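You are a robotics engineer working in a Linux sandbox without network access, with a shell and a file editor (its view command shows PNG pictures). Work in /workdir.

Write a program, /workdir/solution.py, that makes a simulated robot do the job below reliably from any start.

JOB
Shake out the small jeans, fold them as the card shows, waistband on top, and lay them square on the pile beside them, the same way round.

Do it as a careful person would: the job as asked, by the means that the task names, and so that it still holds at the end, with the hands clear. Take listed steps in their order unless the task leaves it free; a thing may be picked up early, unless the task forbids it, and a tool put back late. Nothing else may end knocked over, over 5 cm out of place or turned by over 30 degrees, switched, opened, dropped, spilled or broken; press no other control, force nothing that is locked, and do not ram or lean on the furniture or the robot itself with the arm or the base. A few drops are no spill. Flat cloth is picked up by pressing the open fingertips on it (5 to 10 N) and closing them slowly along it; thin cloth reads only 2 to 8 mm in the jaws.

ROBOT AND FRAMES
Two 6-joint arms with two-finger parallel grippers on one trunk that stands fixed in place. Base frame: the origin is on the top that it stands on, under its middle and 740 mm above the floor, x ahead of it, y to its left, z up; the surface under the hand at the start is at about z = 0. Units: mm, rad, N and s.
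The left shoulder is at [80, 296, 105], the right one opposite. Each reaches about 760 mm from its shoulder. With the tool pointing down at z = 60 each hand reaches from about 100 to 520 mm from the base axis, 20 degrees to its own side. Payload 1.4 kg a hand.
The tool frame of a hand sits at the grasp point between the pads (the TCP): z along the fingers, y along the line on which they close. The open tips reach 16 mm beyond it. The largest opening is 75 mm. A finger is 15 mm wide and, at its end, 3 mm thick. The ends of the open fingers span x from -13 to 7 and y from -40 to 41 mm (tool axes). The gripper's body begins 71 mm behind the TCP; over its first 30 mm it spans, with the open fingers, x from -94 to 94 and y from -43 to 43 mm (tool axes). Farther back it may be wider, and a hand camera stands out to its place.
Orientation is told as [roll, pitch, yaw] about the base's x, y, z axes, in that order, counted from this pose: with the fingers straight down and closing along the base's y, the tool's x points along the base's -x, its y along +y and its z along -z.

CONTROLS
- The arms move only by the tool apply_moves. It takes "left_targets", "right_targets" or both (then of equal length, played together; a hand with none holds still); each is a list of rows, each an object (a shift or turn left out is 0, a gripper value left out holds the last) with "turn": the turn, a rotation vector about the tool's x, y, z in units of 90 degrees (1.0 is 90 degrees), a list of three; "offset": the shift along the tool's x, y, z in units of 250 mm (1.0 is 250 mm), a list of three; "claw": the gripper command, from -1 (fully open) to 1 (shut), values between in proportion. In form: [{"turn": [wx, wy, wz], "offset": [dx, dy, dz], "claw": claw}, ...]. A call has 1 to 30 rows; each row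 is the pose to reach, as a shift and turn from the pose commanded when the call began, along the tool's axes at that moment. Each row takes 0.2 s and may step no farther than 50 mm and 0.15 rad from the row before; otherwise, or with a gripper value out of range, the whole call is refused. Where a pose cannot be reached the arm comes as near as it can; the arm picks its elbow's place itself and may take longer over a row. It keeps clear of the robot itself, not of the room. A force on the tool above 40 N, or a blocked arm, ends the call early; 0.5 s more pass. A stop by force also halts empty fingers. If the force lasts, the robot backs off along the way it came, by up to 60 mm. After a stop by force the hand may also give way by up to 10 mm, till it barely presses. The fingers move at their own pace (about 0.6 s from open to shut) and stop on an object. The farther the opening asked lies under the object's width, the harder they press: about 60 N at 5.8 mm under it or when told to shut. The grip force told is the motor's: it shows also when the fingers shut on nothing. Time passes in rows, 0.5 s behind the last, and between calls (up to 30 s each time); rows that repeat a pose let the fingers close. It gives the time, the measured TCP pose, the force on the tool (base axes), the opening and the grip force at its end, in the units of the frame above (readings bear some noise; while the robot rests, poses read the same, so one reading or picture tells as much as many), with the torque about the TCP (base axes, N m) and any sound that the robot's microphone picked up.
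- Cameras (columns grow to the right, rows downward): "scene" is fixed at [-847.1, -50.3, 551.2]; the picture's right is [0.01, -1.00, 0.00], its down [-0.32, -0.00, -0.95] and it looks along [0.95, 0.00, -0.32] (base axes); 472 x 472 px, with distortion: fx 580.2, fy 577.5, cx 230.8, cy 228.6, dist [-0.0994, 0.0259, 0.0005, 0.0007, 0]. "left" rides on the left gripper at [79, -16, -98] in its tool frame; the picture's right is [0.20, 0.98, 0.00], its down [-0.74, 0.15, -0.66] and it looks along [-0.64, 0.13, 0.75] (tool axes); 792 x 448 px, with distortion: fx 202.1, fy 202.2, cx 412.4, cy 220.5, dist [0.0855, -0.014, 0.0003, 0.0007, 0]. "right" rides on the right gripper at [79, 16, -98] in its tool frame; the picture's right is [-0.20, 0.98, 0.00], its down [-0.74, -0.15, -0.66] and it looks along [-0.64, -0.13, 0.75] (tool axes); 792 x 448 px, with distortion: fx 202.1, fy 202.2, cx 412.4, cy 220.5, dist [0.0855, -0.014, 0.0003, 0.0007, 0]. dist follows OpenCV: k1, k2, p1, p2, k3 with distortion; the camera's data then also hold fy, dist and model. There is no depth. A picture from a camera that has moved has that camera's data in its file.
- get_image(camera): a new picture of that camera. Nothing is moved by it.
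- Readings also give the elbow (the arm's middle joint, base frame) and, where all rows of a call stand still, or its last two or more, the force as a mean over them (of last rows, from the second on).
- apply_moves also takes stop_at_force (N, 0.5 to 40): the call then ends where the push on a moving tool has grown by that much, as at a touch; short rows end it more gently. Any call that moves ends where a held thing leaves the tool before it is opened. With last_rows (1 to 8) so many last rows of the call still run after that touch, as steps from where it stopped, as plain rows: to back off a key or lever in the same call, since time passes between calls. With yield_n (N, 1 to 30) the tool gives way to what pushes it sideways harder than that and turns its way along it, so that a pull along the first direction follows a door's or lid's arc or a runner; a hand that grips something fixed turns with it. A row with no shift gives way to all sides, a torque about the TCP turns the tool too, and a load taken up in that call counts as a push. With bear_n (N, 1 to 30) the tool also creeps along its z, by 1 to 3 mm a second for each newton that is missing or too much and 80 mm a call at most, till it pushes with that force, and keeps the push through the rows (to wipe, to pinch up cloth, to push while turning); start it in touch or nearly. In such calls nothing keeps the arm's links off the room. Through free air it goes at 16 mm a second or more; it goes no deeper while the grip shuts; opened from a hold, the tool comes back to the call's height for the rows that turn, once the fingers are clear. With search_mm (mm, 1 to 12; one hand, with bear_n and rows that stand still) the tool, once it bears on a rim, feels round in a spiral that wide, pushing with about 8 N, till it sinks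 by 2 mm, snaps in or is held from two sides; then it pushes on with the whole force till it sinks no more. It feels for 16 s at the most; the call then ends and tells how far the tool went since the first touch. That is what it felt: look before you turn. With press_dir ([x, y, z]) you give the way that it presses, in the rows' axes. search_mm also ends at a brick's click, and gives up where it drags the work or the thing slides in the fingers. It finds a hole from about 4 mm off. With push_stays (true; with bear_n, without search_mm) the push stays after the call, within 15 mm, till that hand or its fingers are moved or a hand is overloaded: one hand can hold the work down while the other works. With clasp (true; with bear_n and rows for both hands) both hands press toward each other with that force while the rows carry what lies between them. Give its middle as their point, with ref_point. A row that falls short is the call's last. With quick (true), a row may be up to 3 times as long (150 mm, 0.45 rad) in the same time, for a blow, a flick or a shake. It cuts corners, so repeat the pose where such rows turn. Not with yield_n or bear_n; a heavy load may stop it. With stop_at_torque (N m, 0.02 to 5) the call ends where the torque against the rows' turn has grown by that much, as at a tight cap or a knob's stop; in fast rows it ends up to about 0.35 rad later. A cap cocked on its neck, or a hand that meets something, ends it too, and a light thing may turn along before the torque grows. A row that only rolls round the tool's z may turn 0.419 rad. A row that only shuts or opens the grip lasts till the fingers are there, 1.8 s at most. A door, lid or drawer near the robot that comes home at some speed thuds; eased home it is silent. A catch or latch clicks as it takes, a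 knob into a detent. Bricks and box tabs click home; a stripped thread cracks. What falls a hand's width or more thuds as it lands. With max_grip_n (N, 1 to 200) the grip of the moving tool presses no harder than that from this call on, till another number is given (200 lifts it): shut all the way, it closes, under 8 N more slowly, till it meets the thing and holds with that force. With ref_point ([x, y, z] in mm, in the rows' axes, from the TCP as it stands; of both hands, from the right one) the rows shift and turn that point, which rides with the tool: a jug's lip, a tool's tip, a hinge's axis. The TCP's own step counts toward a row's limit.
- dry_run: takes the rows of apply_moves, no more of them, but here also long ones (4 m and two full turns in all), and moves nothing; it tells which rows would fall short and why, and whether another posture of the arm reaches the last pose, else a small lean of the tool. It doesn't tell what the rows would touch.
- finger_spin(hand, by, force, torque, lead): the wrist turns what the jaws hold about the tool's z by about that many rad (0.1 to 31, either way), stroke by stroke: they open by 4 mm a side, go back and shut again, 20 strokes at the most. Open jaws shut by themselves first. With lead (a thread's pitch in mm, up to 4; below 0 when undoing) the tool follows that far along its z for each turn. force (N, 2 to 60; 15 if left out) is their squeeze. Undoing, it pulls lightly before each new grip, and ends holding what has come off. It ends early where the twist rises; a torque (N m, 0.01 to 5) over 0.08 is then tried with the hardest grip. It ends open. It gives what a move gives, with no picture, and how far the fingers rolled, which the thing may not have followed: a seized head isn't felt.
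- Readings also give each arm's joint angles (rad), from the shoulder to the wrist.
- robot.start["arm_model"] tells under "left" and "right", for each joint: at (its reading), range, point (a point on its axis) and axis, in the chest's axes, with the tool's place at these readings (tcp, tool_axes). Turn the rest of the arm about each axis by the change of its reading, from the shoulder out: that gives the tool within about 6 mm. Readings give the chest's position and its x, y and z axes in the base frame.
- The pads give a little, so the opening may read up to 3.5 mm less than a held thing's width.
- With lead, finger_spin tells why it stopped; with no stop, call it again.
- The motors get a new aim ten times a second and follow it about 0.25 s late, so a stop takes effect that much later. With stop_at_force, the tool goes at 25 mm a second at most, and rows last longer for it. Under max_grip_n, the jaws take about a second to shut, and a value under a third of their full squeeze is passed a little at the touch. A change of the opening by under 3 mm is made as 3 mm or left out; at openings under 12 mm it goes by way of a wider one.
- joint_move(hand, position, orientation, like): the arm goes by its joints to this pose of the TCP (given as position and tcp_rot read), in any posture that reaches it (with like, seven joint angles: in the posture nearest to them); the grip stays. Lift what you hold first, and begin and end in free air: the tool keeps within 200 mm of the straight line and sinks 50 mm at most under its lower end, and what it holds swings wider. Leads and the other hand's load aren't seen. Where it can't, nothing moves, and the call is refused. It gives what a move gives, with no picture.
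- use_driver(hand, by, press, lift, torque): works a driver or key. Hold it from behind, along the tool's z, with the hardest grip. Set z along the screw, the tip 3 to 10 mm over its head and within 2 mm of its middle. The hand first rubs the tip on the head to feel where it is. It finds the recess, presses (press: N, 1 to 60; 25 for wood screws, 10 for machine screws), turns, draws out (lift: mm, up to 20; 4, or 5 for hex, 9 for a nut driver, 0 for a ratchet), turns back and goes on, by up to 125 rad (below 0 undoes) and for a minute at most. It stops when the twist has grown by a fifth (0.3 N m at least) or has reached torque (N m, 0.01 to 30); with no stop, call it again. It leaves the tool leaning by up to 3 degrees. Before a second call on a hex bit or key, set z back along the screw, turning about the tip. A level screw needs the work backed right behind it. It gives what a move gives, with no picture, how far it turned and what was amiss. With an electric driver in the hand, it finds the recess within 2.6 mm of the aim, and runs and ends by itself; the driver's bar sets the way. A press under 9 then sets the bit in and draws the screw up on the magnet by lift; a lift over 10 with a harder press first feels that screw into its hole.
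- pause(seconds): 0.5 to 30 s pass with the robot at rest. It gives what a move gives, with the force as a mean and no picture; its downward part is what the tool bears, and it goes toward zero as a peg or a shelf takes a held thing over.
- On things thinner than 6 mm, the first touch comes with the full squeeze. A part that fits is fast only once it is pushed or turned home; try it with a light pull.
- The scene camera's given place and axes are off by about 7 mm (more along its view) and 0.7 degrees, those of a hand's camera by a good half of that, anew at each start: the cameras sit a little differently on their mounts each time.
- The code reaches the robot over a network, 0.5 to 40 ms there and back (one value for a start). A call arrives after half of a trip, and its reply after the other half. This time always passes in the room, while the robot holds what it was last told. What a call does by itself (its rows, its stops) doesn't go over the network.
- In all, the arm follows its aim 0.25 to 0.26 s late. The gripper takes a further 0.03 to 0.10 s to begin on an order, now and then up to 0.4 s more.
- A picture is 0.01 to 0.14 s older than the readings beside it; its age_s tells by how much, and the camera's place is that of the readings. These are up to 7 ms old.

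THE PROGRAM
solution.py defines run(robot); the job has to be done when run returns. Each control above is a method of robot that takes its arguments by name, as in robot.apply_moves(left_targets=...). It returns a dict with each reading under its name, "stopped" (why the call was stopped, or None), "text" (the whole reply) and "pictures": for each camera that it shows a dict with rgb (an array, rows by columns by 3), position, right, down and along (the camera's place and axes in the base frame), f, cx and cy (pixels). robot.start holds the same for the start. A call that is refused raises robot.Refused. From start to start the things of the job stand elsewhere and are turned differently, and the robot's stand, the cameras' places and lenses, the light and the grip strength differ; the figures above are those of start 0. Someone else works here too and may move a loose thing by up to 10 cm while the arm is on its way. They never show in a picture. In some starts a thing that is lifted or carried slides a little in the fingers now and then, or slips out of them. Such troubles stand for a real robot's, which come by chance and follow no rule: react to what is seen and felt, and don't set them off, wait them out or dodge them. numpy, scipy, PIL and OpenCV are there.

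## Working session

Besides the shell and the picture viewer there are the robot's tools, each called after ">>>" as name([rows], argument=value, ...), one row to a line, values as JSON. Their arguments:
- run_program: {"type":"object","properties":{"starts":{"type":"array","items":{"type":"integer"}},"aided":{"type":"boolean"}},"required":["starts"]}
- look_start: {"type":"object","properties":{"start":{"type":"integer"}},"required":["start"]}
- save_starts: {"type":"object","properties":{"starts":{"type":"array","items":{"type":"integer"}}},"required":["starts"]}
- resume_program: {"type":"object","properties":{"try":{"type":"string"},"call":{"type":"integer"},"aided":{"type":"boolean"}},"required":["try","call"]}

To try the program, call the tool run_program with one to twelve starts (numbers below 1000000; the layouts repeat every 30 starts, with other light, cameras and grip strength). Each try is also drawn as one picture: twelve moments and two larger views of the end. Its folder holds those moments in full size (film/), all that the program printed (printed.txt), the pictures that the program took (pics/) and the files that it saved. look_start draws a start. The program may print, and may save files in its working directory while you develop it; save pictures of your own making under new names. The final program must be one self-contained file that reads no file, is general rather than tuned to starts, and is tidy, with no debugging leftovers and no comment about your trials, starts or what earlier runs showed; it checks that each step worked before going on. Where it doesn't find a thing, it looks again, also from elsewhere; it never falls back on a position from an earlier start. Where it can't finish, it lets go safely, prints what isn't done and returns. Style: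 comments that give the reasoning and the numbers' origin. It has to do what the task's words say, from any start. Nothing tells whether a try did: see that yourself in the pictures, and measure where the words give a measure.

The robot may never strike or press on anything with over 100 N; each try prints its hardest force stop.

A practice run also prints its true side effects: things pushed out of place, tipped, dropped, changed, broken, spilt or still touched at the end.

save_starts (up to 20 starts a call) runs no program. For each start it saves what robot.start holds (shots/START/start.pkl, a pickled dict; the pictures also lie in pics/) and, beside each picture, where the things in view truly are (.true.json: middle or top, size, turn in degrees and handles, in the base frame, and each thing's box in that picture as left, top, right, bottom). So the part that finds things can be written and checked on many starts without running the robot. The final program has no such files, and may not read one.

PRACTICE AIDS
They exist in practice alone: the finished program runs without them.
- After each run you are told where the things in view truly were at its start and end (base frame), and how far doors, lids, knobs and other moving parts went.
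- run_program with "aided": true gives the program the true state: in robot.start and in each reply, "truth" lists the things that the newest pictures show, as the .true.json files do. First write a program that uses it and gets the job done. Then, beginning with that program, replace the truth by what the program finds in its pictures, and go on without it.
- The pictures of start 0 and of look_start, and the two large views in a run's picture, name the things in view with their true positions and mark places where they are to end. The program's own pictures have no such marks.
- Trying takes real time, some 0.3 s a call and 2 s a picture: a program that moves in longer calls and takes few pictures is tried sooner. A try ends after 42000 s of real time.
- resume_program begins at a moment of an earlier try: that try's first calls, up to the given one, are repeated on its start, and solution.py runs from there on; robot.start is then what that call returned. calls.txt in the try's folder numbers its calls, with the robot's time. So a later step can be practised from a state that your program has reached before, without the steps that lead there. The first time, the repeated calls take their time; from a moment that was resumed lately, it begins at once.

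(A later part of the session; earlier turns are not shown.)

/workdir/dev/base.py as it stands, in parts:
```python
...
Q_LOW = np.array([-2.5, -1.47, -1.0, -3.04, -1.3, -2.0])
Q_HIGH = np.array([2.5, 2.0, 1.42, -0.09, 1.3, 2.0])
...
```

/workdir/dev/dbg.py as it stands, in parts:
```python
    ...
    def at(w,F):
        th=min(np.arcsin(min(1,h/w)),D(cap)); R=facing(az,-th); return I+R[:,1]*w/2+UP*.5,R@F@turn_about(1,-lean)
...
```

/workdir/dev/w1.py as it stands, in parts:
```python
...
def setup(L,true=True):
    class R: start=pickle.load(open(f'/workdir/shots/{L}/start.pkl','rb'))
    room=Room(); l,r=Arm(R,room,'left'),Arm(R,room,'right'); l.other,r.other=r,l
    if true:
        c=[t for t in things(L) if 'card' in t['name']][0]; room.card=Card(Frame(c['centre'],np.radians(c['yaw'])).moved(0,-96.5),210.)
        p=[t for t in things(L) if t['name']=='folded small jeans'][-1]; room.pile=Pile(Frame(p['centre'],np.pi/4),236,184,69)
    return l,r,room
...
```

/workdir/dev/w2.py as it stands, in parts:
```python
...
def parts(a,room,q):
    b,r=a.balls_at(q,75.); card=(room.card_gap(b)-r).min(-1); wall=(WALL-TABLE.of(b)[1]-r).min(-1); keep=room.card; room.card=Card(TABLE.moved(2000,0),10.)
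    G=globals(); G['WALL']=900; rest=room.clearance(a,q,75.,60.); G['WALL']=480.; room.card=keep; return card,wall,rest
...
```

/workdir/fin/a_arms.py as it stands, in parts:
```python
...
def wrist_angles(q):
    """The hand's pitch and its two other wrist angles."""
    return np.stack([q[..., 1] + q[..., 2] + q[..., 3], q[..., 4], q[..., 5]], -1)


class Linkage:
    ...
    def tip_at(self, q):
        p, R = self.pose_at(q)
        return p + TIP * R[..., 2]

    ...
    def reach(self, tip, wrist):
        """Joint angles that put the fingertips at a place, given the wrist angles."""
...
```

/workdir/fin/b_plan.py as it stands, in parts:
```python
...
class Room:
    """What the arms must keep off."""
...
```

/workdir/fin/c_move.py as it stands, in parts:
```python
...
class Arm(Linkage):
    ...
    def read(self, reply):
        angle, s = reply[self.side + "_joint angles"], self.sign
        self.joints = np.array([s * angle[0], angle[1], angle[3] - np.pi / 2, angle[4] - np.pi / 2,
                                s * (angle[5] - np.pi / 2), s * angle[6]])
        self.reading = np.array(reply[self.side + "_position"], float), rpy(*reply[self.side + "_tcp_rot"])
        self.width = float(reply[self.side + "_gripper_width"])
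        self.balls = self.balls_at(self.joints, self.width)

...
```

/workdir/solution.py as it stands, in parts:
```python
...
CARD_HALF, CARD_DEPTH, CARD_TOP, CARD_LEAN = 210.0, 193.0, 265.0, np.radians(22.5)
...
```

```bash
cat > /workdir/dev/w3.py <<'E'
exec(open('/workdir/dev/w2.py').read().split("for name,f")[0])
def thin(self,p):
    (x,y),z=self.card.foot.of(p),p[...,2]; s,c=np.sin(CARD_LEAN),np.cos(CARD_LEAN); t=y*s+z*c
    return np.sqrt((z*s-y*c)**2+np.maximum(t-312,0)**2+np.maximum(abs(x)-210,0)**2)
Room.card_gap=thin
S=[setup(L) for L in (0,1,2,3,4,6,9,15,19,27,28,29)]
def ev(by1,by2,pitch,goal,show=False):
    worst=[]
    for l,r,room in S:
        q0=l.joints; t=l.tip_at(q0); w=wrist_angles(q0)
        g=[q0,np.clip(l.reach(t+TABLE.at(*by1),w+[pitch[0],0,0]),Q_LOW,Q_HIGH),np.clip(l.reach(TABLE.at(*by2),w+[pitch[1],0,0]),Q_LOW,Q_HIGH),np.array(goal)]
        q=np.vstack([np.linspace(a,b,7)[:-1] for a,b in zip(g,g[1:])]+[g[-1]]); c,w,s=parts(l,room,q)
        if show: print(g[1],g[2],c.round().astype(int),w[:7].round().astype(int),w.min().round(),s.min().round())
        worst.append(min((c-min(c[0],20)).min()+.2*min(c[2:].min(),30),(w-min(w[0],10)).min()+.2*min(w[2:].min(),30),s.min()))
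    return min(worst)
goal=[-0.6,-0.4,0,-0.22,0.25,-1.9]
for by1,by2,p in [((-40,-10,40),(0,365,340),(-.15,-.9)),((-40,-8,10),(-10,360,330),(0,-.7)),((-20,-10,60),(0,360,330),(-.2,-.7))]: print(by1,by2,p); print(ev(by1,by2,p,goal,True))
E
python3 /workdir/dev/w3.py
```

```text
(-40, -10, 40) (0, 365, 340) (-0.15, -0.9)
[-0.13 -0.21  0.23 -0.16  0.   -0.19] [-0.16 -0.54 -0.16 -0.18  0.   -0.19] [ 61  71  79  87  96 105 114 120 134 157 166 182 205 191 184 181 181 181 172] [-4 -2  1  5  8 11 15] -4.0 14.0
[-0.13 -0.19  0.15 -0.11  0.   -0.2 ] [-0.16 -0.55 -0.16 -0.19  0.   -0.2 ] [ -3  -1   2   9  18  28  39  52  77  88 100 119 144 140 132 135 147 146 133] [-5 -2  1  4  7 10 14] -5.0 13.0
[-0.1  -0.61  0.38 -0.42  0.04 -0.18] [-0.13 -1.05  0.44 -0.79  0.04 -0.18] [ 21  28  36  44  52  61  69  72  79  89 103 121 143 120 116 127 147 152 138] [17 19 22 26 29 33 38] 17.0 -45.0
[-0.13 -0.2   0.21 -0.15  0.   -0.2 ] [-0.16 -0.54 -0.16 -0.18  0.   -0.2 ] [10 16 11  6  1 -4 -6 -9 -6  3 19 51 85 73 51 57 81 82 92] [-4 -2  1  4  7 11 14] -4.0 13.0
[-0.13 -0.19  0.17 -0.1   0.   -0.2 ] [-0.16 -0.53 -0.18 -0.16  0.   -0.2 ] [ -1   4   8  10  16  24  33  42  67  79  89 107 134 128 120 122 134 137 123] [-4 -1  2  5  9 12 16] -4.0 16.0
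[-0.13 -0.23  0.29 -0.22  0.   -0.2 ] [-0.16 -0.56 -0.14 -0.2   0.   -0.2 ] [-11  -8  -1   0   3  11  20  30  54  66  82 104 135 128 120 125 139 142 128] [-2  1  3  6  9 12 16] -2.0 11.0
[-0.11 -0.33 -0.31 -0.09  0.03 -0.18] [-0.14 -1.05  0.43 -0.78  0.03 -0.18] [ 35  42  50  59  68  77  87  91  95  99 103 106 108  90  95 115 124 135 138] [16 17 19 21 24 27 30] 16.0 -45.0
[-0.11 -0.33 -0.31 -0.09  0.04 -0.18] [-0.13 -1.04  0.43 -0.78  0.04 -0.18] [ 59  64  69  76  83  91  99 107 114 120 126 132 137 113 109 119 140 147 134] [16 18 19 22 24 27 30] 16.0 -44.0
[-0.13 -0.21  0.26 -0.19  0.   -0.2 ] [-0.16 -0.55 -0.16 -0.18  0.   -0.2 ] [  1   7   5   0  -6 -11 -15 -11 -11  -4  17  51  85  66  50  63  85  83  96] [-4 -2  2  4  7 11 14] -4.0 13.0
[-0.1  -0.61  0.38 -0.43  0.04 -0.18] [-0.13 -1.06  0.45 -0.8   0.04 -0.18] [ 20  29  37  46  54  63  72  77  85  97 112 130 152 130 125 134 153 157 144] [16 19 22 25 29 33 37] 16.0 -45.0
[-0.13 -0.2   0.19 -0.13  0.   -0.2 ] [-0.16 -0.54 -0.16 -0.18  0.   -0.2 ] [  0  -1  -6 -11 -15 -18 -16 -10  -2  -1  22  53  87  67  52  66  86  85  99] [-5 -2  1  4  7 11 14] -5.0 14.0
[-0.13 -0.21  0.24 -0.17  0.01 -0.2 ] [-0.16 -0.55 -0.16 -0.18  0.01 -0.2 ] [  0   5   7   1  -4  -9 -12 -12 -13  -2  17  50  84  65  47  59  82  79  92] [-4 -2  2  5  8 11 15] -4.0 13.0
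-45.41743238751592
(-40, -8, 10) (-10, 360, 330) (0, -0.7)
[-0.12 -0.07  0.26 -0.17  0.   -0.19] [-0.15 -0.39 -0.33 -0.09  0.   -0.19] [ 61  68  76  83  90  97 104 100 106 128 148 165 193 181 175 174 176 179 172] [-4 -4 -4 -4 -3 -3 -2] -4.0 41.0
[-0.12 -0.07  0.18 -0.11  0.   -0.2 ] [-0.16 -0.4  -0.32 -0.09  0.   -0.2 ] [ -3   2   5  10  15  21  27  24  43  70  81 103 136 133 125 131 145 145 133] [-5 -5 -5 -4 -4 -3 -2] -5.0 40.0
[-0.1  -0.51  0.4  -0.4   0.04 -0.18] [-0.12 -0.92  0.26 -0.54  0.04 -0.18] [ 21  27  34  41  47  52  58  63  70  83 100 120 145 129 124 132 149 151 138] [17 18 19 21 23 25 27] 17.0 -38.0
[-0.12 -0.07  0.24 -0.15  0.   -0.2 ] [-0.15 -0.4  -0.33 -0.09  0.   -0.2 ] [10 15 21 20 19 17 16 -1 -3  2 16 51 90 75 52 56 81 81 92] [-4 -4 -4 -4 -3 -3 -2] -4.0 41.0
[-0.12 -0.07  0.2  -0.1   0.   -0.2 ] [-0.15 -0.38 -0.35 -0.09  0.   -0.2 ] [ -1   5  10  17  22  26  31  18  34  60  66  90 125 121 111 115 131 137 123] [-4 -4 -4 -4 -3 -3 -2] -4.0 45.0
[-0.13 -0.09  0.31 -0.23  0.   -0.2 ] [-0.15 -0.42 -0.3  -0.09  0.   -0.2 ] [-11  -7  -2   4  10  15  19   6  19  49  64  91 128 123 115 122 138 141 128] [-2 -2 -2 -1 -1  0  1] -2.0 36.0
[-0.1  -0.27 -0.26 -0.09  0.03 -0.18] [-0.13 -0.91  0.25 -0.54  0.03 -0.18] [ 35  39  44  48  53  58  63  71  80  89  97 105 113  97 101 118 127 136 138] [16 15 15 15 15 15 15] 15.0 -38.0
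[-0.1  -0.27 -0.25 -0.09  0.04 -0.18] [-0.12 -0.91  0.25 -0.53  0.04 -0.18] [ 59  60  61  63  65  67  70  82  94 106 117 128 138 123 116 124 142 146 134] [16 16 15 15 15 15 15] 15.0 -37.0
[-0.12 -0.08  0.28 -0.19  0.   -0.2 ] [-0.15 -0.4  -0.32 -0.09  0.   -0.2 ] [  1   6  12  14  13  13  12  -5 -10  -5  10  50  90  69  51  63  85  83  96] [-4 -4 -4 -4 -3 -3 -2] -4.0 40.0
[-0.1  -0.5   0.4  -0.4   0.04 -0.18] [-0.12 -0.92  0.27 -0.55  0.04 -0.18] [ 20  27  33  40  46  53  59  65  75  90 108 130 154 139 133 139 156 156 144] [16 17 19 20 22 24 26] 16.0 -39.0
[-0.12 -0.07  0.22 -0.13  0.   -0.2 ] [-0.15 -0.39 -0.33 -0.09  0.   -0.2 ] [  0   4   3   3   2   2   1 -15  -8   2  13  52  91  69  53  66  87  85  99] [-5 -5 -4 -4 -4 -3 -2] -5.0 41.0
[-0.12 -0.08  0.27 -0.18  0.01 -0.2 ] [-0.15 -0.4  -0.32 -0.09  0.01 -0.2 ] [ 0  4  9 15 15 14 13 -4 -8 -3 12 50 90 69 49 60 83 79 92] [-4 -4 -4 -4 -3 -3 -2] -4.0 41.0
-38.73376544273322
(-20, -10, 60) (0, 360, 330) (-0.2, -0.7)
[-0.18 -0.17  0.12 -0.14  0.   -0.19] [-0.18 -0.37 -0.34 -0.09  0.   -0.19] [ 61  67  72  77  84  92 101 110 127 144 153 167 187 177 173 174 177 180 172] [-4  0  3  6  9 13 17] -4.0 49.0
[-0.18 -0.15  0.04 -0.09  0.   -0.2 ] [-0.19 -0.38 -0.33 -0.09  0.   -0.2 ] [ -3  -6  -7   1  11  21  33  54  70  78  90 108 132 129 122 130 145 145 133] [-5 -1  1  4  8 11 15] -5.0 47.0
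[-0.16 -0.57  0.31 -0.44  0.04 -0.18] [-0.15 -0.9   0.27 -0.57  0.04 -0.18] [ 21  26  32  38  46  54  62  71  82  94 108 123 140 122 120 130 149 150 138] [17 19 23 26 30 34 38] 17.0 -30.0
[-0.18 -0.17  0.11 -0.12  0.   -0.2 ] [-0.18 -0.37 -0.33 -0.09  0.   -0.2 ] [ 10  13   6   0  -8 -16 -15 -11  -1   2  30  58  87  70  49  57  82  81  92] [-4  0  3  6  9 13 17] -4.0 48.0
[-0.18 -0.16  0.05 -0.09  0.   -0.2 ] [-0.18 -0.36 -0.35 -0.09  0.   -0.2 ] [ -1   0  -1  -4   1   9  21  44  59  64  75  95 120 118 107 115 131 137 123] [-4  0  3  6  9 12 16] -4.0 52.0
[-0.19 -0.2   0.19 -0.2   0.   -0.2 ] [-0.18 -0.39 -0.31 -0.09  0.   -0.2 ] [-11 -12  -7 -12  -9   2  14  31  50  61  76  97 124 118 113 121 138 141 128] [-2  1  4  7 10 14 18] -2.0 44.0
[-0.16 -0.27 -0.43 -0.09  0.03 -0.18] [-0.16 -0.89  0.26 -0.57  0.03 -0.18] [ 35  41  48  58  68  79  91  95  99 101 103 104 104  91  99 117 125 136 138] [16 17 19 22 25 28 31] 16.0 -29.0
[-0.16 -0.26 -0.43 -0.09  0.04 -0.18] [-0.15 -0.89  0.25 -0.56  0.04 -0.18] [ 59  65  71  80  89 100 111 117 122 126 130 132 133 115 112 123 142 146 134] [16 18 20 22 25 28 31] 16.0 -29.0
[-0.18 -0.18  0.15 -0.16  0.   -0.2 ] [-0.18 -0.38 -0.33 -0.09  0.   -0.2 ] [  1   4   0  -9 -15 -19 -12 -14   1   1  28  58  88  64  50  64  84  82  96] [-4  0  3  6  9 13 17] -4.0 48.0
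[-0.16 -0.57  0.31 -0.44  0.04 -0.18] [-0.15 -0.9   0.27 -0.58  0.04 -0.18] [ 20  27  34  42  50  58  67  77  89 102 117 132 149 132 128 137 155 156 144] [16 19 22 26 30 34 38] 16.0 -30.0
[-0.18 -0.16  0.08 -0.1   0.   -0.2 ] [-0.18 -0.37 -0.34 -0.09  0.   -0.2 ] [  0  -4 -12 -18 -16  -9 -13  -5  -5   9  33  61  89  64  51  67  86  85  99] [-5  0  3  6  9 13 17] -5.0 49.0
[-0.18 -0.18  0.14 -0.15  0.01 -0.2 ] [-0.18 -0.38 -0.33 -0.09  0.01 -0.2 ] [  0   2   1  -7 -12 -19 -13 -14  -1  -1  28  58  88  64  48  61  82  79  92] [-4  0  3  6 10 13 17] -4.0 48.0
-30.287419472108205
```

```bash
cd /workdir && ls && ls dev fin && wc -l fin/*.py && cat fin/a_arms.py
```

```text
__pycache__
dev
fin
pics
runs
shots
solution.py
start0
tmp
dev:
air.py
arm.py
base.py
base_v1.py
cal.py
crops.py
dbg.py
dry.sh
e1.py
e10.py
e11.py
e12.py
e13.py
e14.py
e15.py
e16.py
e17.py
e18.py
e19.py
e2.py
e20.py
e3.py
e4.py
e5.py
e6.py
e7.py
e8.py
e9.py
fake.py
front.py
grid.py
kin.py
last.py
late.py
lay30.py
mid.py
mk.sh
mont.py
p1.py
p2.py
p3.py
p4.py
p5.py
p6.py
p7.py
plan.py
pv.py
r1.py
r2.py
r3.py
reg.py
reg2.py
see.py
sm.py
tagpics.py
tools.py
upright.py
view.py
vis.py
w1.py
w2.py
w3.py
zoom.py

fin:
a_arms.py
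b_plan.py
c_move.py
d_cam.py
  188 fin/a_arms.py
  164 fin/b_plan.py
  105 fin/c_move.py
  188 fin/d_cam.py
  645 total
"""Shake out the small jeans, fold them leg on leg and in three, and lay them on their pile.

The right hand does the work and the left hand's camera watches. Gravity does the smoothing:
  1. Look round, calibrate both hands on the table's mottling, find the card, the pile and the heap.
  2. Turn back the leg that covers the waistband, take the band's corner, hang the jeans and shake them.
  3. Lay them so that the band's other corner lies free, bring the held one onto it, and grip both.
  4. Hang them again, now leg on leg, draw them out on the table and lay the waist back over the legs.
  5. Pinch the band and the legs under it, lift, and lay the packet on the pile; the hems fold under.
Lengths are in mm, forces in N, and angles in rad unless a name or comment says degrees.
"""
from collections import namedtuple

import cv2
import numpy as np
from scipy import ndimage
from scipy.linalg import block_diag
from scipy.optimize import least_squares
from scipy.spatial.transform import Rotation


class Trouble(Exception):
    """A step can't go on."""


# ------------------------------------------------------------------ geometry
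UP = np.array([0.0, 0.0, 1.0])
TOOL_DOWN = np.diag([-1.0, 1.0, -1.0])
HALF_TURN = np.diag([-1.0, -1.0, 1.0])      # the jaws grip the same when rolled by half a turn


def turn_about(axis, angle):
    """Rotation matrices about a base axis (0, 1, 2) for an array of angles."""
    angle = np.asarray(angle, float)
    i, j = (axis + 1) % 3, (axis + 2) % 3
    R = np.zeros(angle.shape + (3, 3))
    R[..., axis, axis] = 1.0
    R[..., i, i] = R[..., j, j] = np.cos(angle)
    R[..., j, i] = np.sin(angle)
    R[..., i, j] = -R[..., j, i]
    return R


def rpy(roll, pitch, yaw):
    return turn_about(2, yaw) @ turn_about(1, pitch) @ turn_about(0, roll) @ TOOL_DOWN


def rotvec(R):
    return Rotation.from_matrix(R).as_rotvec()


def rotmat(v):
    return Rotation.from_rotvec(v).as_matrix()


def length(v):
    return np.linalg.norm(v, axis=-1)


def bearing(v):
    return float(np.arctan2(v[1], v[0]))


class Frame:
    """Level axes with their origin on the table: x along a bearing, y to its left. Its methods take degrees."""

    def __init__(self, origin, angle):
        self.origin, self.angle = np.array([origin[0], origin[1], 0.0]), angle
        self.x, self.y, _ = turn_about(2, angle).T

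    def at(self, x, y, z=0.0):
        return self.origin + np.stack(np.broadcast_arrays(x, y, z), -1) @ np.array([self.x, self.y, UP])

    def of(self, points):
        offset = np.asarray(points)[..., :2] - self.origin[:2]
        return offset @ self.x[:2], offset @ self.y[:2]

    def moved(self, x, y, turn=0.0):
        return Frame(self.at(x, y), self.angle + np.radians(turn))

    def area(self, xs, ys, z):
        """Nine points that span a level rectangle."""
        return self.at(*np.meshgrid(np.linspace(*xs, 3), np.linspace(*ys, 3)), z).reshape(-1, 3)

    def closing(self, along, tilt=0.0):
        """The tool's turn when it closes along this bearing, the fingers tilted from straight down towards it."""
        return rpy(np.radians(tilt), 0.0, self.angle + np.radians(along - 90))

    def pointing(self, towards, rise, roll=0.0):
        """The tool's turn when it points along this bearing and rises from level; unrolled, its camera is below."""
        return rpy(0.0, -np.radians(90 + rise), self.angle + np.radians(towards)) @ turn_about(2, np.radians(roll))


# The robot is bolted on askew: the table runs 45 degrees to its right, and y points at the wall behind it.
TABLE = Frame((0.0, 0.0), -np.pi / 4)

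# ------------------------------------------------------------------ the arms' geometry
# Lengths are read off robot.start["arm_model"]. Joint angles are counted here from the posture "upper arm
# upright, tool straight down", with the same signs for both arms: turn, shoulder, elbow, pitch, side, roll.
SHOULDER_OUT, SHOULDER_UP, UPPER_ARM, WRIST_DROP = 20.0, 105.0, 264.0, 74.0
FOREARM = np.array([245.0, 0.0, 60.0])
WRIST_TO_TCP = np.array([44.0, 0.0, 166.3])
TIP, FULL_OPEN = 16.0, 75.0         # the fingertips lie TIP beyond the TCP
# The joints' ranges, less 0.06 rad, and less what would stretch the elbow or bring two wrist axes into line.
Q_LOW = np.array([-2.5, -1.47, -1.0, -3.04, -1.3, -2.0])
Q_HIGH = np.array([2.5, 2.0, 1.42, -0.09, 1.3, 2.0])


def wrist_angles(q):
    """The hand's pitch and its two other wrist angles."""
    return np.stack([q[..., 1] + q[..., 2] + q[..., 3], q[..., 4], q[..., 5]], -1)


class Linkage:
    """Where the parts of one arm are at given joint angles; all methods take arrays of postures."""

    def __init__(self, side):
        self.side, self.sign = side, 1.0 if side == "right" else -1.0
        self.base = np.array([60.0, -300.0 * self.sign, 0.0])
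        # What the motors' readings miss, found by calibrate(): an angle for each joint, a shift of the
        # whole arm, and how the camera sits off its told place (three shifts, three turns).
        self.bias, self.shift, self.mount = np.zeros(6), np.zeros(3), np.zeros(6)

    def chain(self, q):
        """Shoulder, elbow, knuckle and wrist points, the wrist link's axes, and the tool's pose."""
        q = np.asarray(q, float) + self.bias
        Ra = turn_about(2, q[..., 0])
        shoulder = self.base + self.shift + Ra @ np.array([SHOULDER_OUT, 0, SHOULDER_UP])
        elbow = shoulder + Ra @ turn_about(1, q[..., 1]) @ (UPPER_ARM * UP)
        knuckle = elbow + Ra @ turn_about(1, q[..., 1] + q[..., 2]) @ FOREARM
        Rw = Ra @ turn_about(1, q[..., 1] + q[..., 2] + q[..., 3])
        wrist = knuckle - Rw @ (WRIST_DROP * UP)
        R = Rw @ turn_about(0, -q[..., 4]) @ turn_about(2, -q[..., 5]) @ TOOL_DOWN
        return shoulder, elbow, knuckle, wrist, Rw, wrist + R @ WRIST_TO_TCP, R

    def pose_at(self, q):
        return self.chain(q)[5:]

    def reading_at(self, q):
        """The tool's pose as the robot itself reckons it."""
        p, R = self.pose_at(q - self.bias)
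        return p - self.shift, R

    def tip_at(self, q):
        p, R = self.pose_at(q)
        return p + TIP * R[..., 2]

    def camera_on(self, p, R):
        """Place and axes (rows: right, down, along) of the hand's camera, from the mount's nominal figures."""
        s = self.sign
        axes = np.array([[-0.202 * s, 0.979, 0.0], [-0.738, -0.152 * s, -0.657], [-0.644, -0.133 * s, 0.754]])
        return p + R @ np.array([79.0, 16.0 * s, -98.0]), axes @ np.swapaxes(R, -1, -2)

    def reach(self, tip, wrist):
        """Joint angles that put the fingertips at a place, given the wrist angles."""
        wrist = wrist + wrist_angles(self.bias)
        Rw = turn_about(1, wrist[..., 0])
        R = Rw @ turn_about(0, -wrist[..., 1]) @ turn_about(2, -wrist[..., 2]) @ TOOL_DOWN
        hand = R @ (WRIST_TO_TCP + TIP * UP) - Rw @ (WRIST_DROP * UP)
        t = tip - self.base - self.shift
        ahead = np.sqrt(np.maximum(t[..., 0] ** 2 + t[..., 1] ** 2 - hand[..., 1] ** 2, 1.0))
        turn = np.arctan2(t[..., 1], t[..., 0]) - np.arctan2(hand[..., 1], ahead)
        r, z = ahead - hand[..., 0] - SHOULDER_OUT, t[..., 2] - hand[..., 2] - SHOULDER_UP
        a, b, d = UPPER_ARM, length(FOREARM), np.hypot(r, z)
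        shoulder = np.arctan2(r, z) - np.arccos(np.clip((a * a + d * d - b * b) / (2 * a * d), -1, 1))
        elbow = np.arctan2(FOREARM[2], FOREARM[0]) + np.arcsin(np.clip((a * a + b * b - d * d) / (2 * a * b), -1, 1))
        pitch = wrist[..., 0] - shoulder - elbow
        return np.stack([turn, shoulder, elbow, pitch, wrist[..., 1], wrist[..., 2]], -1) - self.bias

    def shifted(self, q, by):
        return np.clip(self.reach(self.tip_at(q) + by, wrist_angles(q)), Q_LOW, Q_HIGH)

    def balls_at(self, q, opening=FULL_OPEN):
        """The arm as balls (centres, radii): 0-3 fingers, 4-10 gripper, 11-12 camera, 13-15 wrist, then links."""
        shoulder, elbow, knuckle, wrist, Rw, p, R = self.chain(q)
        h, s = opening / 2, self.sign
        hand = np.array([[-3, h + 2, 10, 6], [-3, -h - 2, 10, 6], [-10, h + 7, -25, 15], [-10, -h - 7, -25, 15],
                         [-18, h + 11, -62, 20], [-18, -h - 11, -62, 20], [-68, h + 11, -66, 17],
                         [-68, -h - 11, -66, 17], [-44, 30, -88, 34], [-44, -30, -88, 34], [-44, 0, -130, 33],
                         [88, 16 * s, -104, 22], [30, 10 * s, -115, 14]])
        heel = elbow + turn_about(2, q[..., 0]) @ turn_about(1, q[..., 1] + q[..., 2]) @ (FOREARM * UP)
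        links = [wrist, wrist + Rw @ np.array([52.0, 0, 0]), knuckle]
        links += [knuckle + (heel - knuckle) * k for k in (0.25, 0.5, 0.75, 1.0)]
        links += [elbow + (shoulder - elbow) * k for k in (0.0, 0.25, 0.5, 0.75, 1.0)]
        links.append(np.broadcast_to(self.base + 40 * UP, shoulder.shape))
        centres = np.concatenate([p[..., None, :] + hand[:, :3] @ np.swapaxes(R, -1, -2), np.stack(links, -2)], -2)
        return centres, np.r_[hand[:, 3], 36, 40, 42, 32, 32, 34, 42, 48, 38, 33, 33, 44, 40]
```

```bash
cd /workdir && cat fin/b_plan.py fin/c_move.py
```

```text
# ------------------------------------------------------------------ keeping clear
# The robot's own mast and bases, the wall and the card's shape, as the pictures show them.
MAST_FOOT, MAST_AXIS = 52.0, np.array([-0.34, 0.0, 0.94])       # radius of its foot; it leans back
BASE_BOX = np.array([45.0, 110.0, 85.0])                        # half extents of the space round an arm's base
LINK_MARGIN = np.r_[np.zeros(16), np.full(10, 35.0)]            # the robot keeps links this much farther apart
WALL = 480.0
CARD_HALF, CARD_DEPTH, CARD_TOP, CARD_LEAN = 210.0, 195.0, 265.0, np.radians(32)

Card = namedtuple("Card", "foot half")                          # foot: x along its lower edge, from the middle
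Pile = namedtuple("Pile", "middle length width top")            # middle: x towards the waistbands


class Room:
    """What the arms must keep off."""

    def __init__(self):
        # Until the card is found, all the back of the table counts as taken.
        self.card, self.pile = Card(TABLE.moved(380, 160), 340.0), None

    def card_gap(self, p):
        (x, y), z = self.card.foot.of(p), p[..., 2]
        face = np.max([z * np.sin(CARD_LEAN) - y * np.cos(CARD_LEAN), y - CARD_DEPTH, z - CARD_TOP], 0)
        return np.hypot(np.maximum(face, 0), np.maximum(abs(x) - self.card.half, 0))

    def pile_gap(self, p):
        x, y = self.pile.middle.of(p)
        outside = np.stack([abs(x) - self.pile.length / 2, abs(y) - self.pile.width / 2, p[..., 2] - self.pile.top], -1)
        return length(np.maximum(outside, 0))

    def clearance(self, arm, q, opening, floor=None):
        """Least gap round an arm. Without a floor to stay above, the fingers may meet the table and the pile."""
        balls, radii = arm.balls_at(q, opening)

        def apart(part, centres, sizes):
            far = length(balls[..., part, None, :] - centres[..., None, :, :])
            return (far - sizes).min(-1) - radii[part]

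        free, hand = slice(4 if floor is None else 0, 16), slice(0, 13)
        on_mast = 40 * UP + np.maximum(balls @ MAST_AXIS - 40, 0)[..., None] * MAST_AXIS
        outward = turn_about(2, q[..., 0])[..., 0]
        others, sizes = arm.other.balls
        gaps = [balls[..., free, 2] - radii[free] - (floor or 0.0),
                self.card_gap(balls) - radii - 12,                                  # its place is known to about 10 mm
                WALL - TABLE.of(balls)[1] - radii,
                length(balls - on_mast) - np.where(balls[..., 2] < 90 + radii, MAST_FOOT, 28) - radii,
                length(np.maximum(abs(balls[..., hand, :] - arm.base) - BASE_BOX, 0)) - radii[hand],
                apart(hand, balls[..., 20:, :], radii[20:]),                        # hand and upper arm
                apart(slice(11, 12), balls[..., 16:19, :], radii[16:19]),           # camera and forearm
                apart(slice(0, 20), others, sizes + LINK_MARGIN) - LINK_MARGIN[:20] - 8,
                # With the wrist near the axis of the arm's base, a small step of the tool would swing the whole arm.
                ((balls[..., 13, :] - arm.base) * outward).sum(-1, keepdims=True) - 75]
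        if self.pile is not None:
            gaps.append(self.pile_gap(balls[..., free, :]) - radii[free] - 5)
        return np.concatenate(gaps, -1).min(-1)


# ------------------------------------------------------------------ planning
WRIST_GRID = np.stack(np.meshgrid(np.arange(-2.6, 0.9, 0.22), np.linspace(-1.25, 1.25, 11),
                                  np.linspace(-1.95, 1.95, 17), indexing="ij"), -1)

# A point of a path. The wrist often can't give the turn that is wanted, so weights say how much each of the
# tool's three axes matters there, and slack how far the fingertips may stray.
Knot = namedtuple("Knot", "tip turn weights slack")


def steer(arm, knots, start=None):
    """Joint angles that take the fingertips through knots that lie close together, and how badly they do it.

    Dynamic programming over a grid of wrist angles finds the best way roughly; least squares then make it
    smooth and exact. Without a start, the arm may begin in any posture.
    """
    n = len(knots)
    tips, turns, slack = (np.array([getattr(k, part) for k in knots], float) for part in ("tip", "turn", "slack"))
    weights = np.array([np.broadcast_to(k.weights, 3) for k in knots], float)

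    def misfit(q, i, most=np.inf):
        p, R = arm.pose_at(q)
        gap = arm.room.clearance(arm, q, 12.0)
        askew = (R - turns[i]) * np.sqrt(np.minimum(weights[i], most))[..., None, :]
        crowded = np.stack([np.maximum(25 - gap, 0) / 30, np.maximum(7 - gap, 0) / 1.5], -1)    # 25 is good, 7 a must
        return np.concatenate([(p + TIP * R[..., 2] - tips[i]) / slack[i][..., None],
                               askew.reshape(q.shape[:-1] + (9,)), crowded], -1)

    total, back = 0.0 if start is None else 4 * ((WRIST_GRID - wrist_angles(start)) ** 2).sum(-1), []
    for i in range(n):
        back.append([])
        for axis in range(3 if i else 0):
            moves = np.stack([ndimage.shift(total, np.eye(3)[axis] * d, order=0, cval=1e9) + 0.2 * d * d
                              for d in range(-2, 3)])
            back[i].append(moves.argmin(0) - 2)
            total = moves.min(0)
        q = arm.reach(tips[i], WRIST_GRID)
        beyond = np.maximum(np.maximum(Q_LOW - q, q - Q_HIGH), 0).sum(-1)
        near, cost = beyond < 0.4, 400 + 400 * beyond
        cost[near] = np.minimum((misfit(q[near], i, 12.0)[:, 3:] ** 2).sum(-1), 300) + 100 * beyond[near]
        total = total + cost
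    cell, wrist = list(np.unravel_index(total.argmin(), total.shape)), []
    for steps in back[::-1]:
        wrist.insert(0, WRIST_GRID[tuple(cell)])
        for axis in reversed(range(len(steps))):
            cell[axis] -= steps[axis][tuple(cell)]
    rough = np.clip(arm.reach(tips, np.array(wrist)), Q_LOW + 1e-3, Q_HIGH - 1e-3)

    every = np.arange(n)
    links = 1.5 * np.kron(np.eye(n) - np.eye(n, k=-1), np.eye(6))[6 * (start is None):]
    anchor = np.zeros(len(links))
    if start is not None:
        anchor[:6] = 1.5 * start

    def jacobian(x):
        r = misfit(x.reshape(n, 6) + 1e-4 * np.eye(7, 6)[:, None], every)
        return np.vstack([block_diag(*np.moveaxis((r[:6] - r[6]) / 1e-4, 0, -1)), links])

    fit = least_squares(lambda x: np.r_[misfit(x.reshape(n, 6), every).ravel(), links @ x - anchor], rough.ravel(),
                        jacobian, bounds=(np.tile(Q_LOW, n), np.tile(Q_HIGH, n)), max_nfev=25, ftol=3e-3)
    return fit.x.reshape(n, 6), 2 * fit.cost


def filled(knots):
    """For each knot, the points that lead up to it from the one before, 45 mm or 0.4 rad apart."""
    legs = [knots[:1]]
    for a, b in zip(knots, knots[1:]):
        turn = rotvec(a.turn.T @ b.turn)
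        n = max(1, round(max(length(b.tip - a.tip) / 45, length(turn) / 0.4)))
        legs.append([Knot(a.tip + (b.tip - a.tip) * k, a.turn @ rotmat(turn * k),
                          np.power(a.weights, 1 - k) * np.power(b.weights, k), a.slack + (b.slack - a.slack) * k)
                     for k in np.arange(1, n + 1) / n])
    return legs


def plan(arm, *choices, start=None):
    """The best of these lists of knots as a way: for each knot, the postures that lead up to it."""
    ways = [filled(knots) for knots in choices]
    (q, _), legs = min(((steer(arm, sum(legs, []), start), legs) for legs in ways), key=lambda way: way[0][1])
    if arm.room.clearance(arm, q, 12.0).min() < -3:
        raise Trouble("there is no room for the arm")
    return np.split(q, np.cumsum([len(leg) for leg in legs])[:-1])


def free_way(arm, start, goal, floor):
    """Postures through which an arm gets from one posture to another in free air."""
    def gap(q):
        return arm.room.clearance(arm, q, FULL_OPEN, floor)

    def free(a, b):
        # 14 mm all round; where an end of the way has less, the arm must draw away from there.
        k = np.linspace(0, 1, 20)[:, None]
        q = a[..., None, :] * (1 - k) + b[..., None, :] * k
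        need = np.min([gap(end) - 0.5 + 25 * abs(q - end).max(-1) for end in (start, goal)], 0)
        return (gap(q) > np.minimum(need, 14.0)).all(-1)

    if free(start, goal):
        return [goal]
    rng = np.random.default_rng(0)
    for spread in (0.25, 0.4, 0.6, 0.6, 0.9, 0.9):
        via = np.clip(start + (goal - start) * rng.random((200, 1)) + rng.normal(0, spread, (200, 6)), Q_LOW, Q_HIGH)
        via = via[free(start, via)]
        via = via[free(via, goal)]
        if len(via):
            far = abs(via - start).max(1) + abs(via - goal).max(1) + 0.2 * abs(via - (start + goal) / 2).sum(1)
            return [via[far.argmin()], goal]
    raise Trouble("the %s arm has no free way" % arm.side)


# ------------------------------------------------------------------ moving
ROW_MM, ROW_RAD = 49.0, 0.147       # just under the longest row allowed
PEEK = 14.0                         # an opening at which the fingers hide little of the hand's picture
STIFFNESS = np.array([80e3, 80e3, 80e3, 10e3, 10e3, 10e3])      # of the soft joints, N mm per rad of lag


class Arm(Linkage):
    """One arm of the robot. It is commanded by joint angles, so that every row is within reach."""

    def __init__(self, robot, room, side):
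        super().__init__(side)
        self.robot, self.room, self.other = robot, room, None
        self.read(robot.start)
        self.aim, self.opening = self.joints, FULL_OPEN
        self.sent = self.reading            # the pose that the next rows count from

    def read(self, reply):
        angle, s = reply[self.side + "_joint angles"], self.sign
        self.joints = np.array([s * angle[0], angle[1], angle[3] - np.pi / 2, angle[4] - np.pi / 2,
                                s * (angle[5] - np.pi / 2), s * angle[6]])
        self.reading = np.array(reply[self.side + "_position"], float), rpy(*reply[self.side + "_tcp_rot"])
        self.width = float(reply[self.side + "_gripper_width"])
        self.balls = self.balls_at(self.joints, self.width)

    @property
    def tip(self):
        return self.tip_at(self.joints)

    @property
    def here(self):
        """The knot at which a way from the present aim begins."""
        return Knot(self.tip_at(self.aim), self.pose_at(self.aim)[1], 2, 5)

    def plan(self, knots):
        return plan(self, [self.here] + knots, start=self.aim)[1:]

    def row_sizes(self, q, mm=ROW_MM, rad=ROW_RAD):
        """How many rows each step of a joint path is worth."""
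        p, R = self.reading_at(q)
        turns = rotvec(np.swapaxes(R[:-1], 1, 2) @ R[1:])
        return np.maximum(length(np.diff(p, axis=0)) / mm, length(turns) / rad)

    def paced(self, postures, mm=45.0):
        """Even rows from the present aim through these postures."""
        q = np.vstack([self.aim, *postures])
        fine = np.vstack([q[:1]] + [np.linspace(a, b, 21)[1:] for a, b in zip(q, q[1:])])
        gone = np.r_[0, self.row_sizes(fine, mm, 0.94 * ROW_RAD).cumsum()]
        marks = np.linspace(0, gone[-1], max(int(np.ceil(gone[-1])), 1) + 1)[1:]
        return list(np.stack([np.interp(marks, gone, joint) for joint in fine.T], -1))

    def play(self, goals, quick=False):
        """Go through postures, or pairs of a posture and an opening, a row each; steps too long are split."""
        rows = [np.r_[self.aim, self.opening]]
        for goal in goals:
            goal = np.r_[goal] if isinstance(goal, tuple) else np.r_[goal, rows[-1][6]]
            before = np.r_[rows[-1][:6], goal[6]]
            size = 8 * self.row_sizes(np.linspace(before[:6], goal[:6], 9)).max() / (3 if quick else 1)
            rows += list(np.linspace(before, goal, max(int(np.ceil(size)), 1) + 1)[1:])
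        for first in range(1, len(rows), 30):
            self.send(np.array(rows[first:first + 30]), quick)

    def send(self, rows, quick):
        p0, R0 = self.sent
        targets = [{"offset": (R0.T @ (p - p0) / 250).tolist(), "turn": (rotvec(R0.T @ R) / (np.pi / 2)).tolist(),
                    "claw": float(np.clip(1 - 2 * opening / FULL_OPEN, -1, 1))}
                   for p, R, opening in zip(*self.reading_at(rows[:, :6]), rows[:, 6])]
        reply = self.robot.apply_moves(**{self.side + "_targets": targets}, **({"quick": True} if quick else {}))
        self.read(reply)
        self.aim, self.opening, self.sent = rows[-1, :6], rows[-1, 6], self.reading_at(rows[-1, :6])
        fault = reply["stopped"] or ("out of reach" in reply["text"] and "a pose was out of reach")
        if fault:
            self.aim, self.sent = self.joints, self.reading
            raise Trouble("the %s arm was stopped (%s)" % (self.side, fault))

    def follow(self, legs, mm=45.0, trim=(0.0, 0.0)):
        """Go along the legs of a way at so many mm a row. The trim (see settle) changes evenly on the way."""
        q = np.vstack(legs)
        self.play(self.paced([q + np.linspace(trim[0] + np.zeros(6), trim[1], len(q) + 1)[1:]], mm))

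    def way_to(self, goal, opening, floor=85.0):
        """Rows of a free way to a posture, with the fingers over floor (the heap is 75 mm high)."""
        return [(q, opening) for q in self.paced(free_way(self, self.aim, np.asarray(goal, float), floor))]

    def go(self, goal):
        self.play(self.way_to(goal, PEEK))

    def settle(self, tries=2):
        """The soft joints rest off their aim: aim beyond till they read what was asked. Returns that trim."""
        wanted = self.aim
        for _ in range(tries):
            if length(self.tip - self.tip_at(wanted)) > 2.0:
                self.play([self.aim + 0.85 * (wanted - self.joints)] * 2)
        return self.aim - wanted

    def pressing(self, q, force):
        """The aim at which a hand that rests in this posture pushes down with this force."""
        levers = (self.tip_at(q + 1e-4 * np.eye(6)) - self.tip_at(q))[:, 2] / 1e-4
        return np.clip(q - force * levers / STIFFNESS, Q_LOW - 0.04, Q_HIGH + 0.04)

    def picture(self):
        """A new picture, with the camera's pose corrected by what is known of the arm's bias."""
        pic = dict(self.robot.get_image(camera=self.side)["pictures"][self.side], side=self.side, joints=self.joints)
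        return corrected(self, pic, 0.0, 0.0, self.mount)
```

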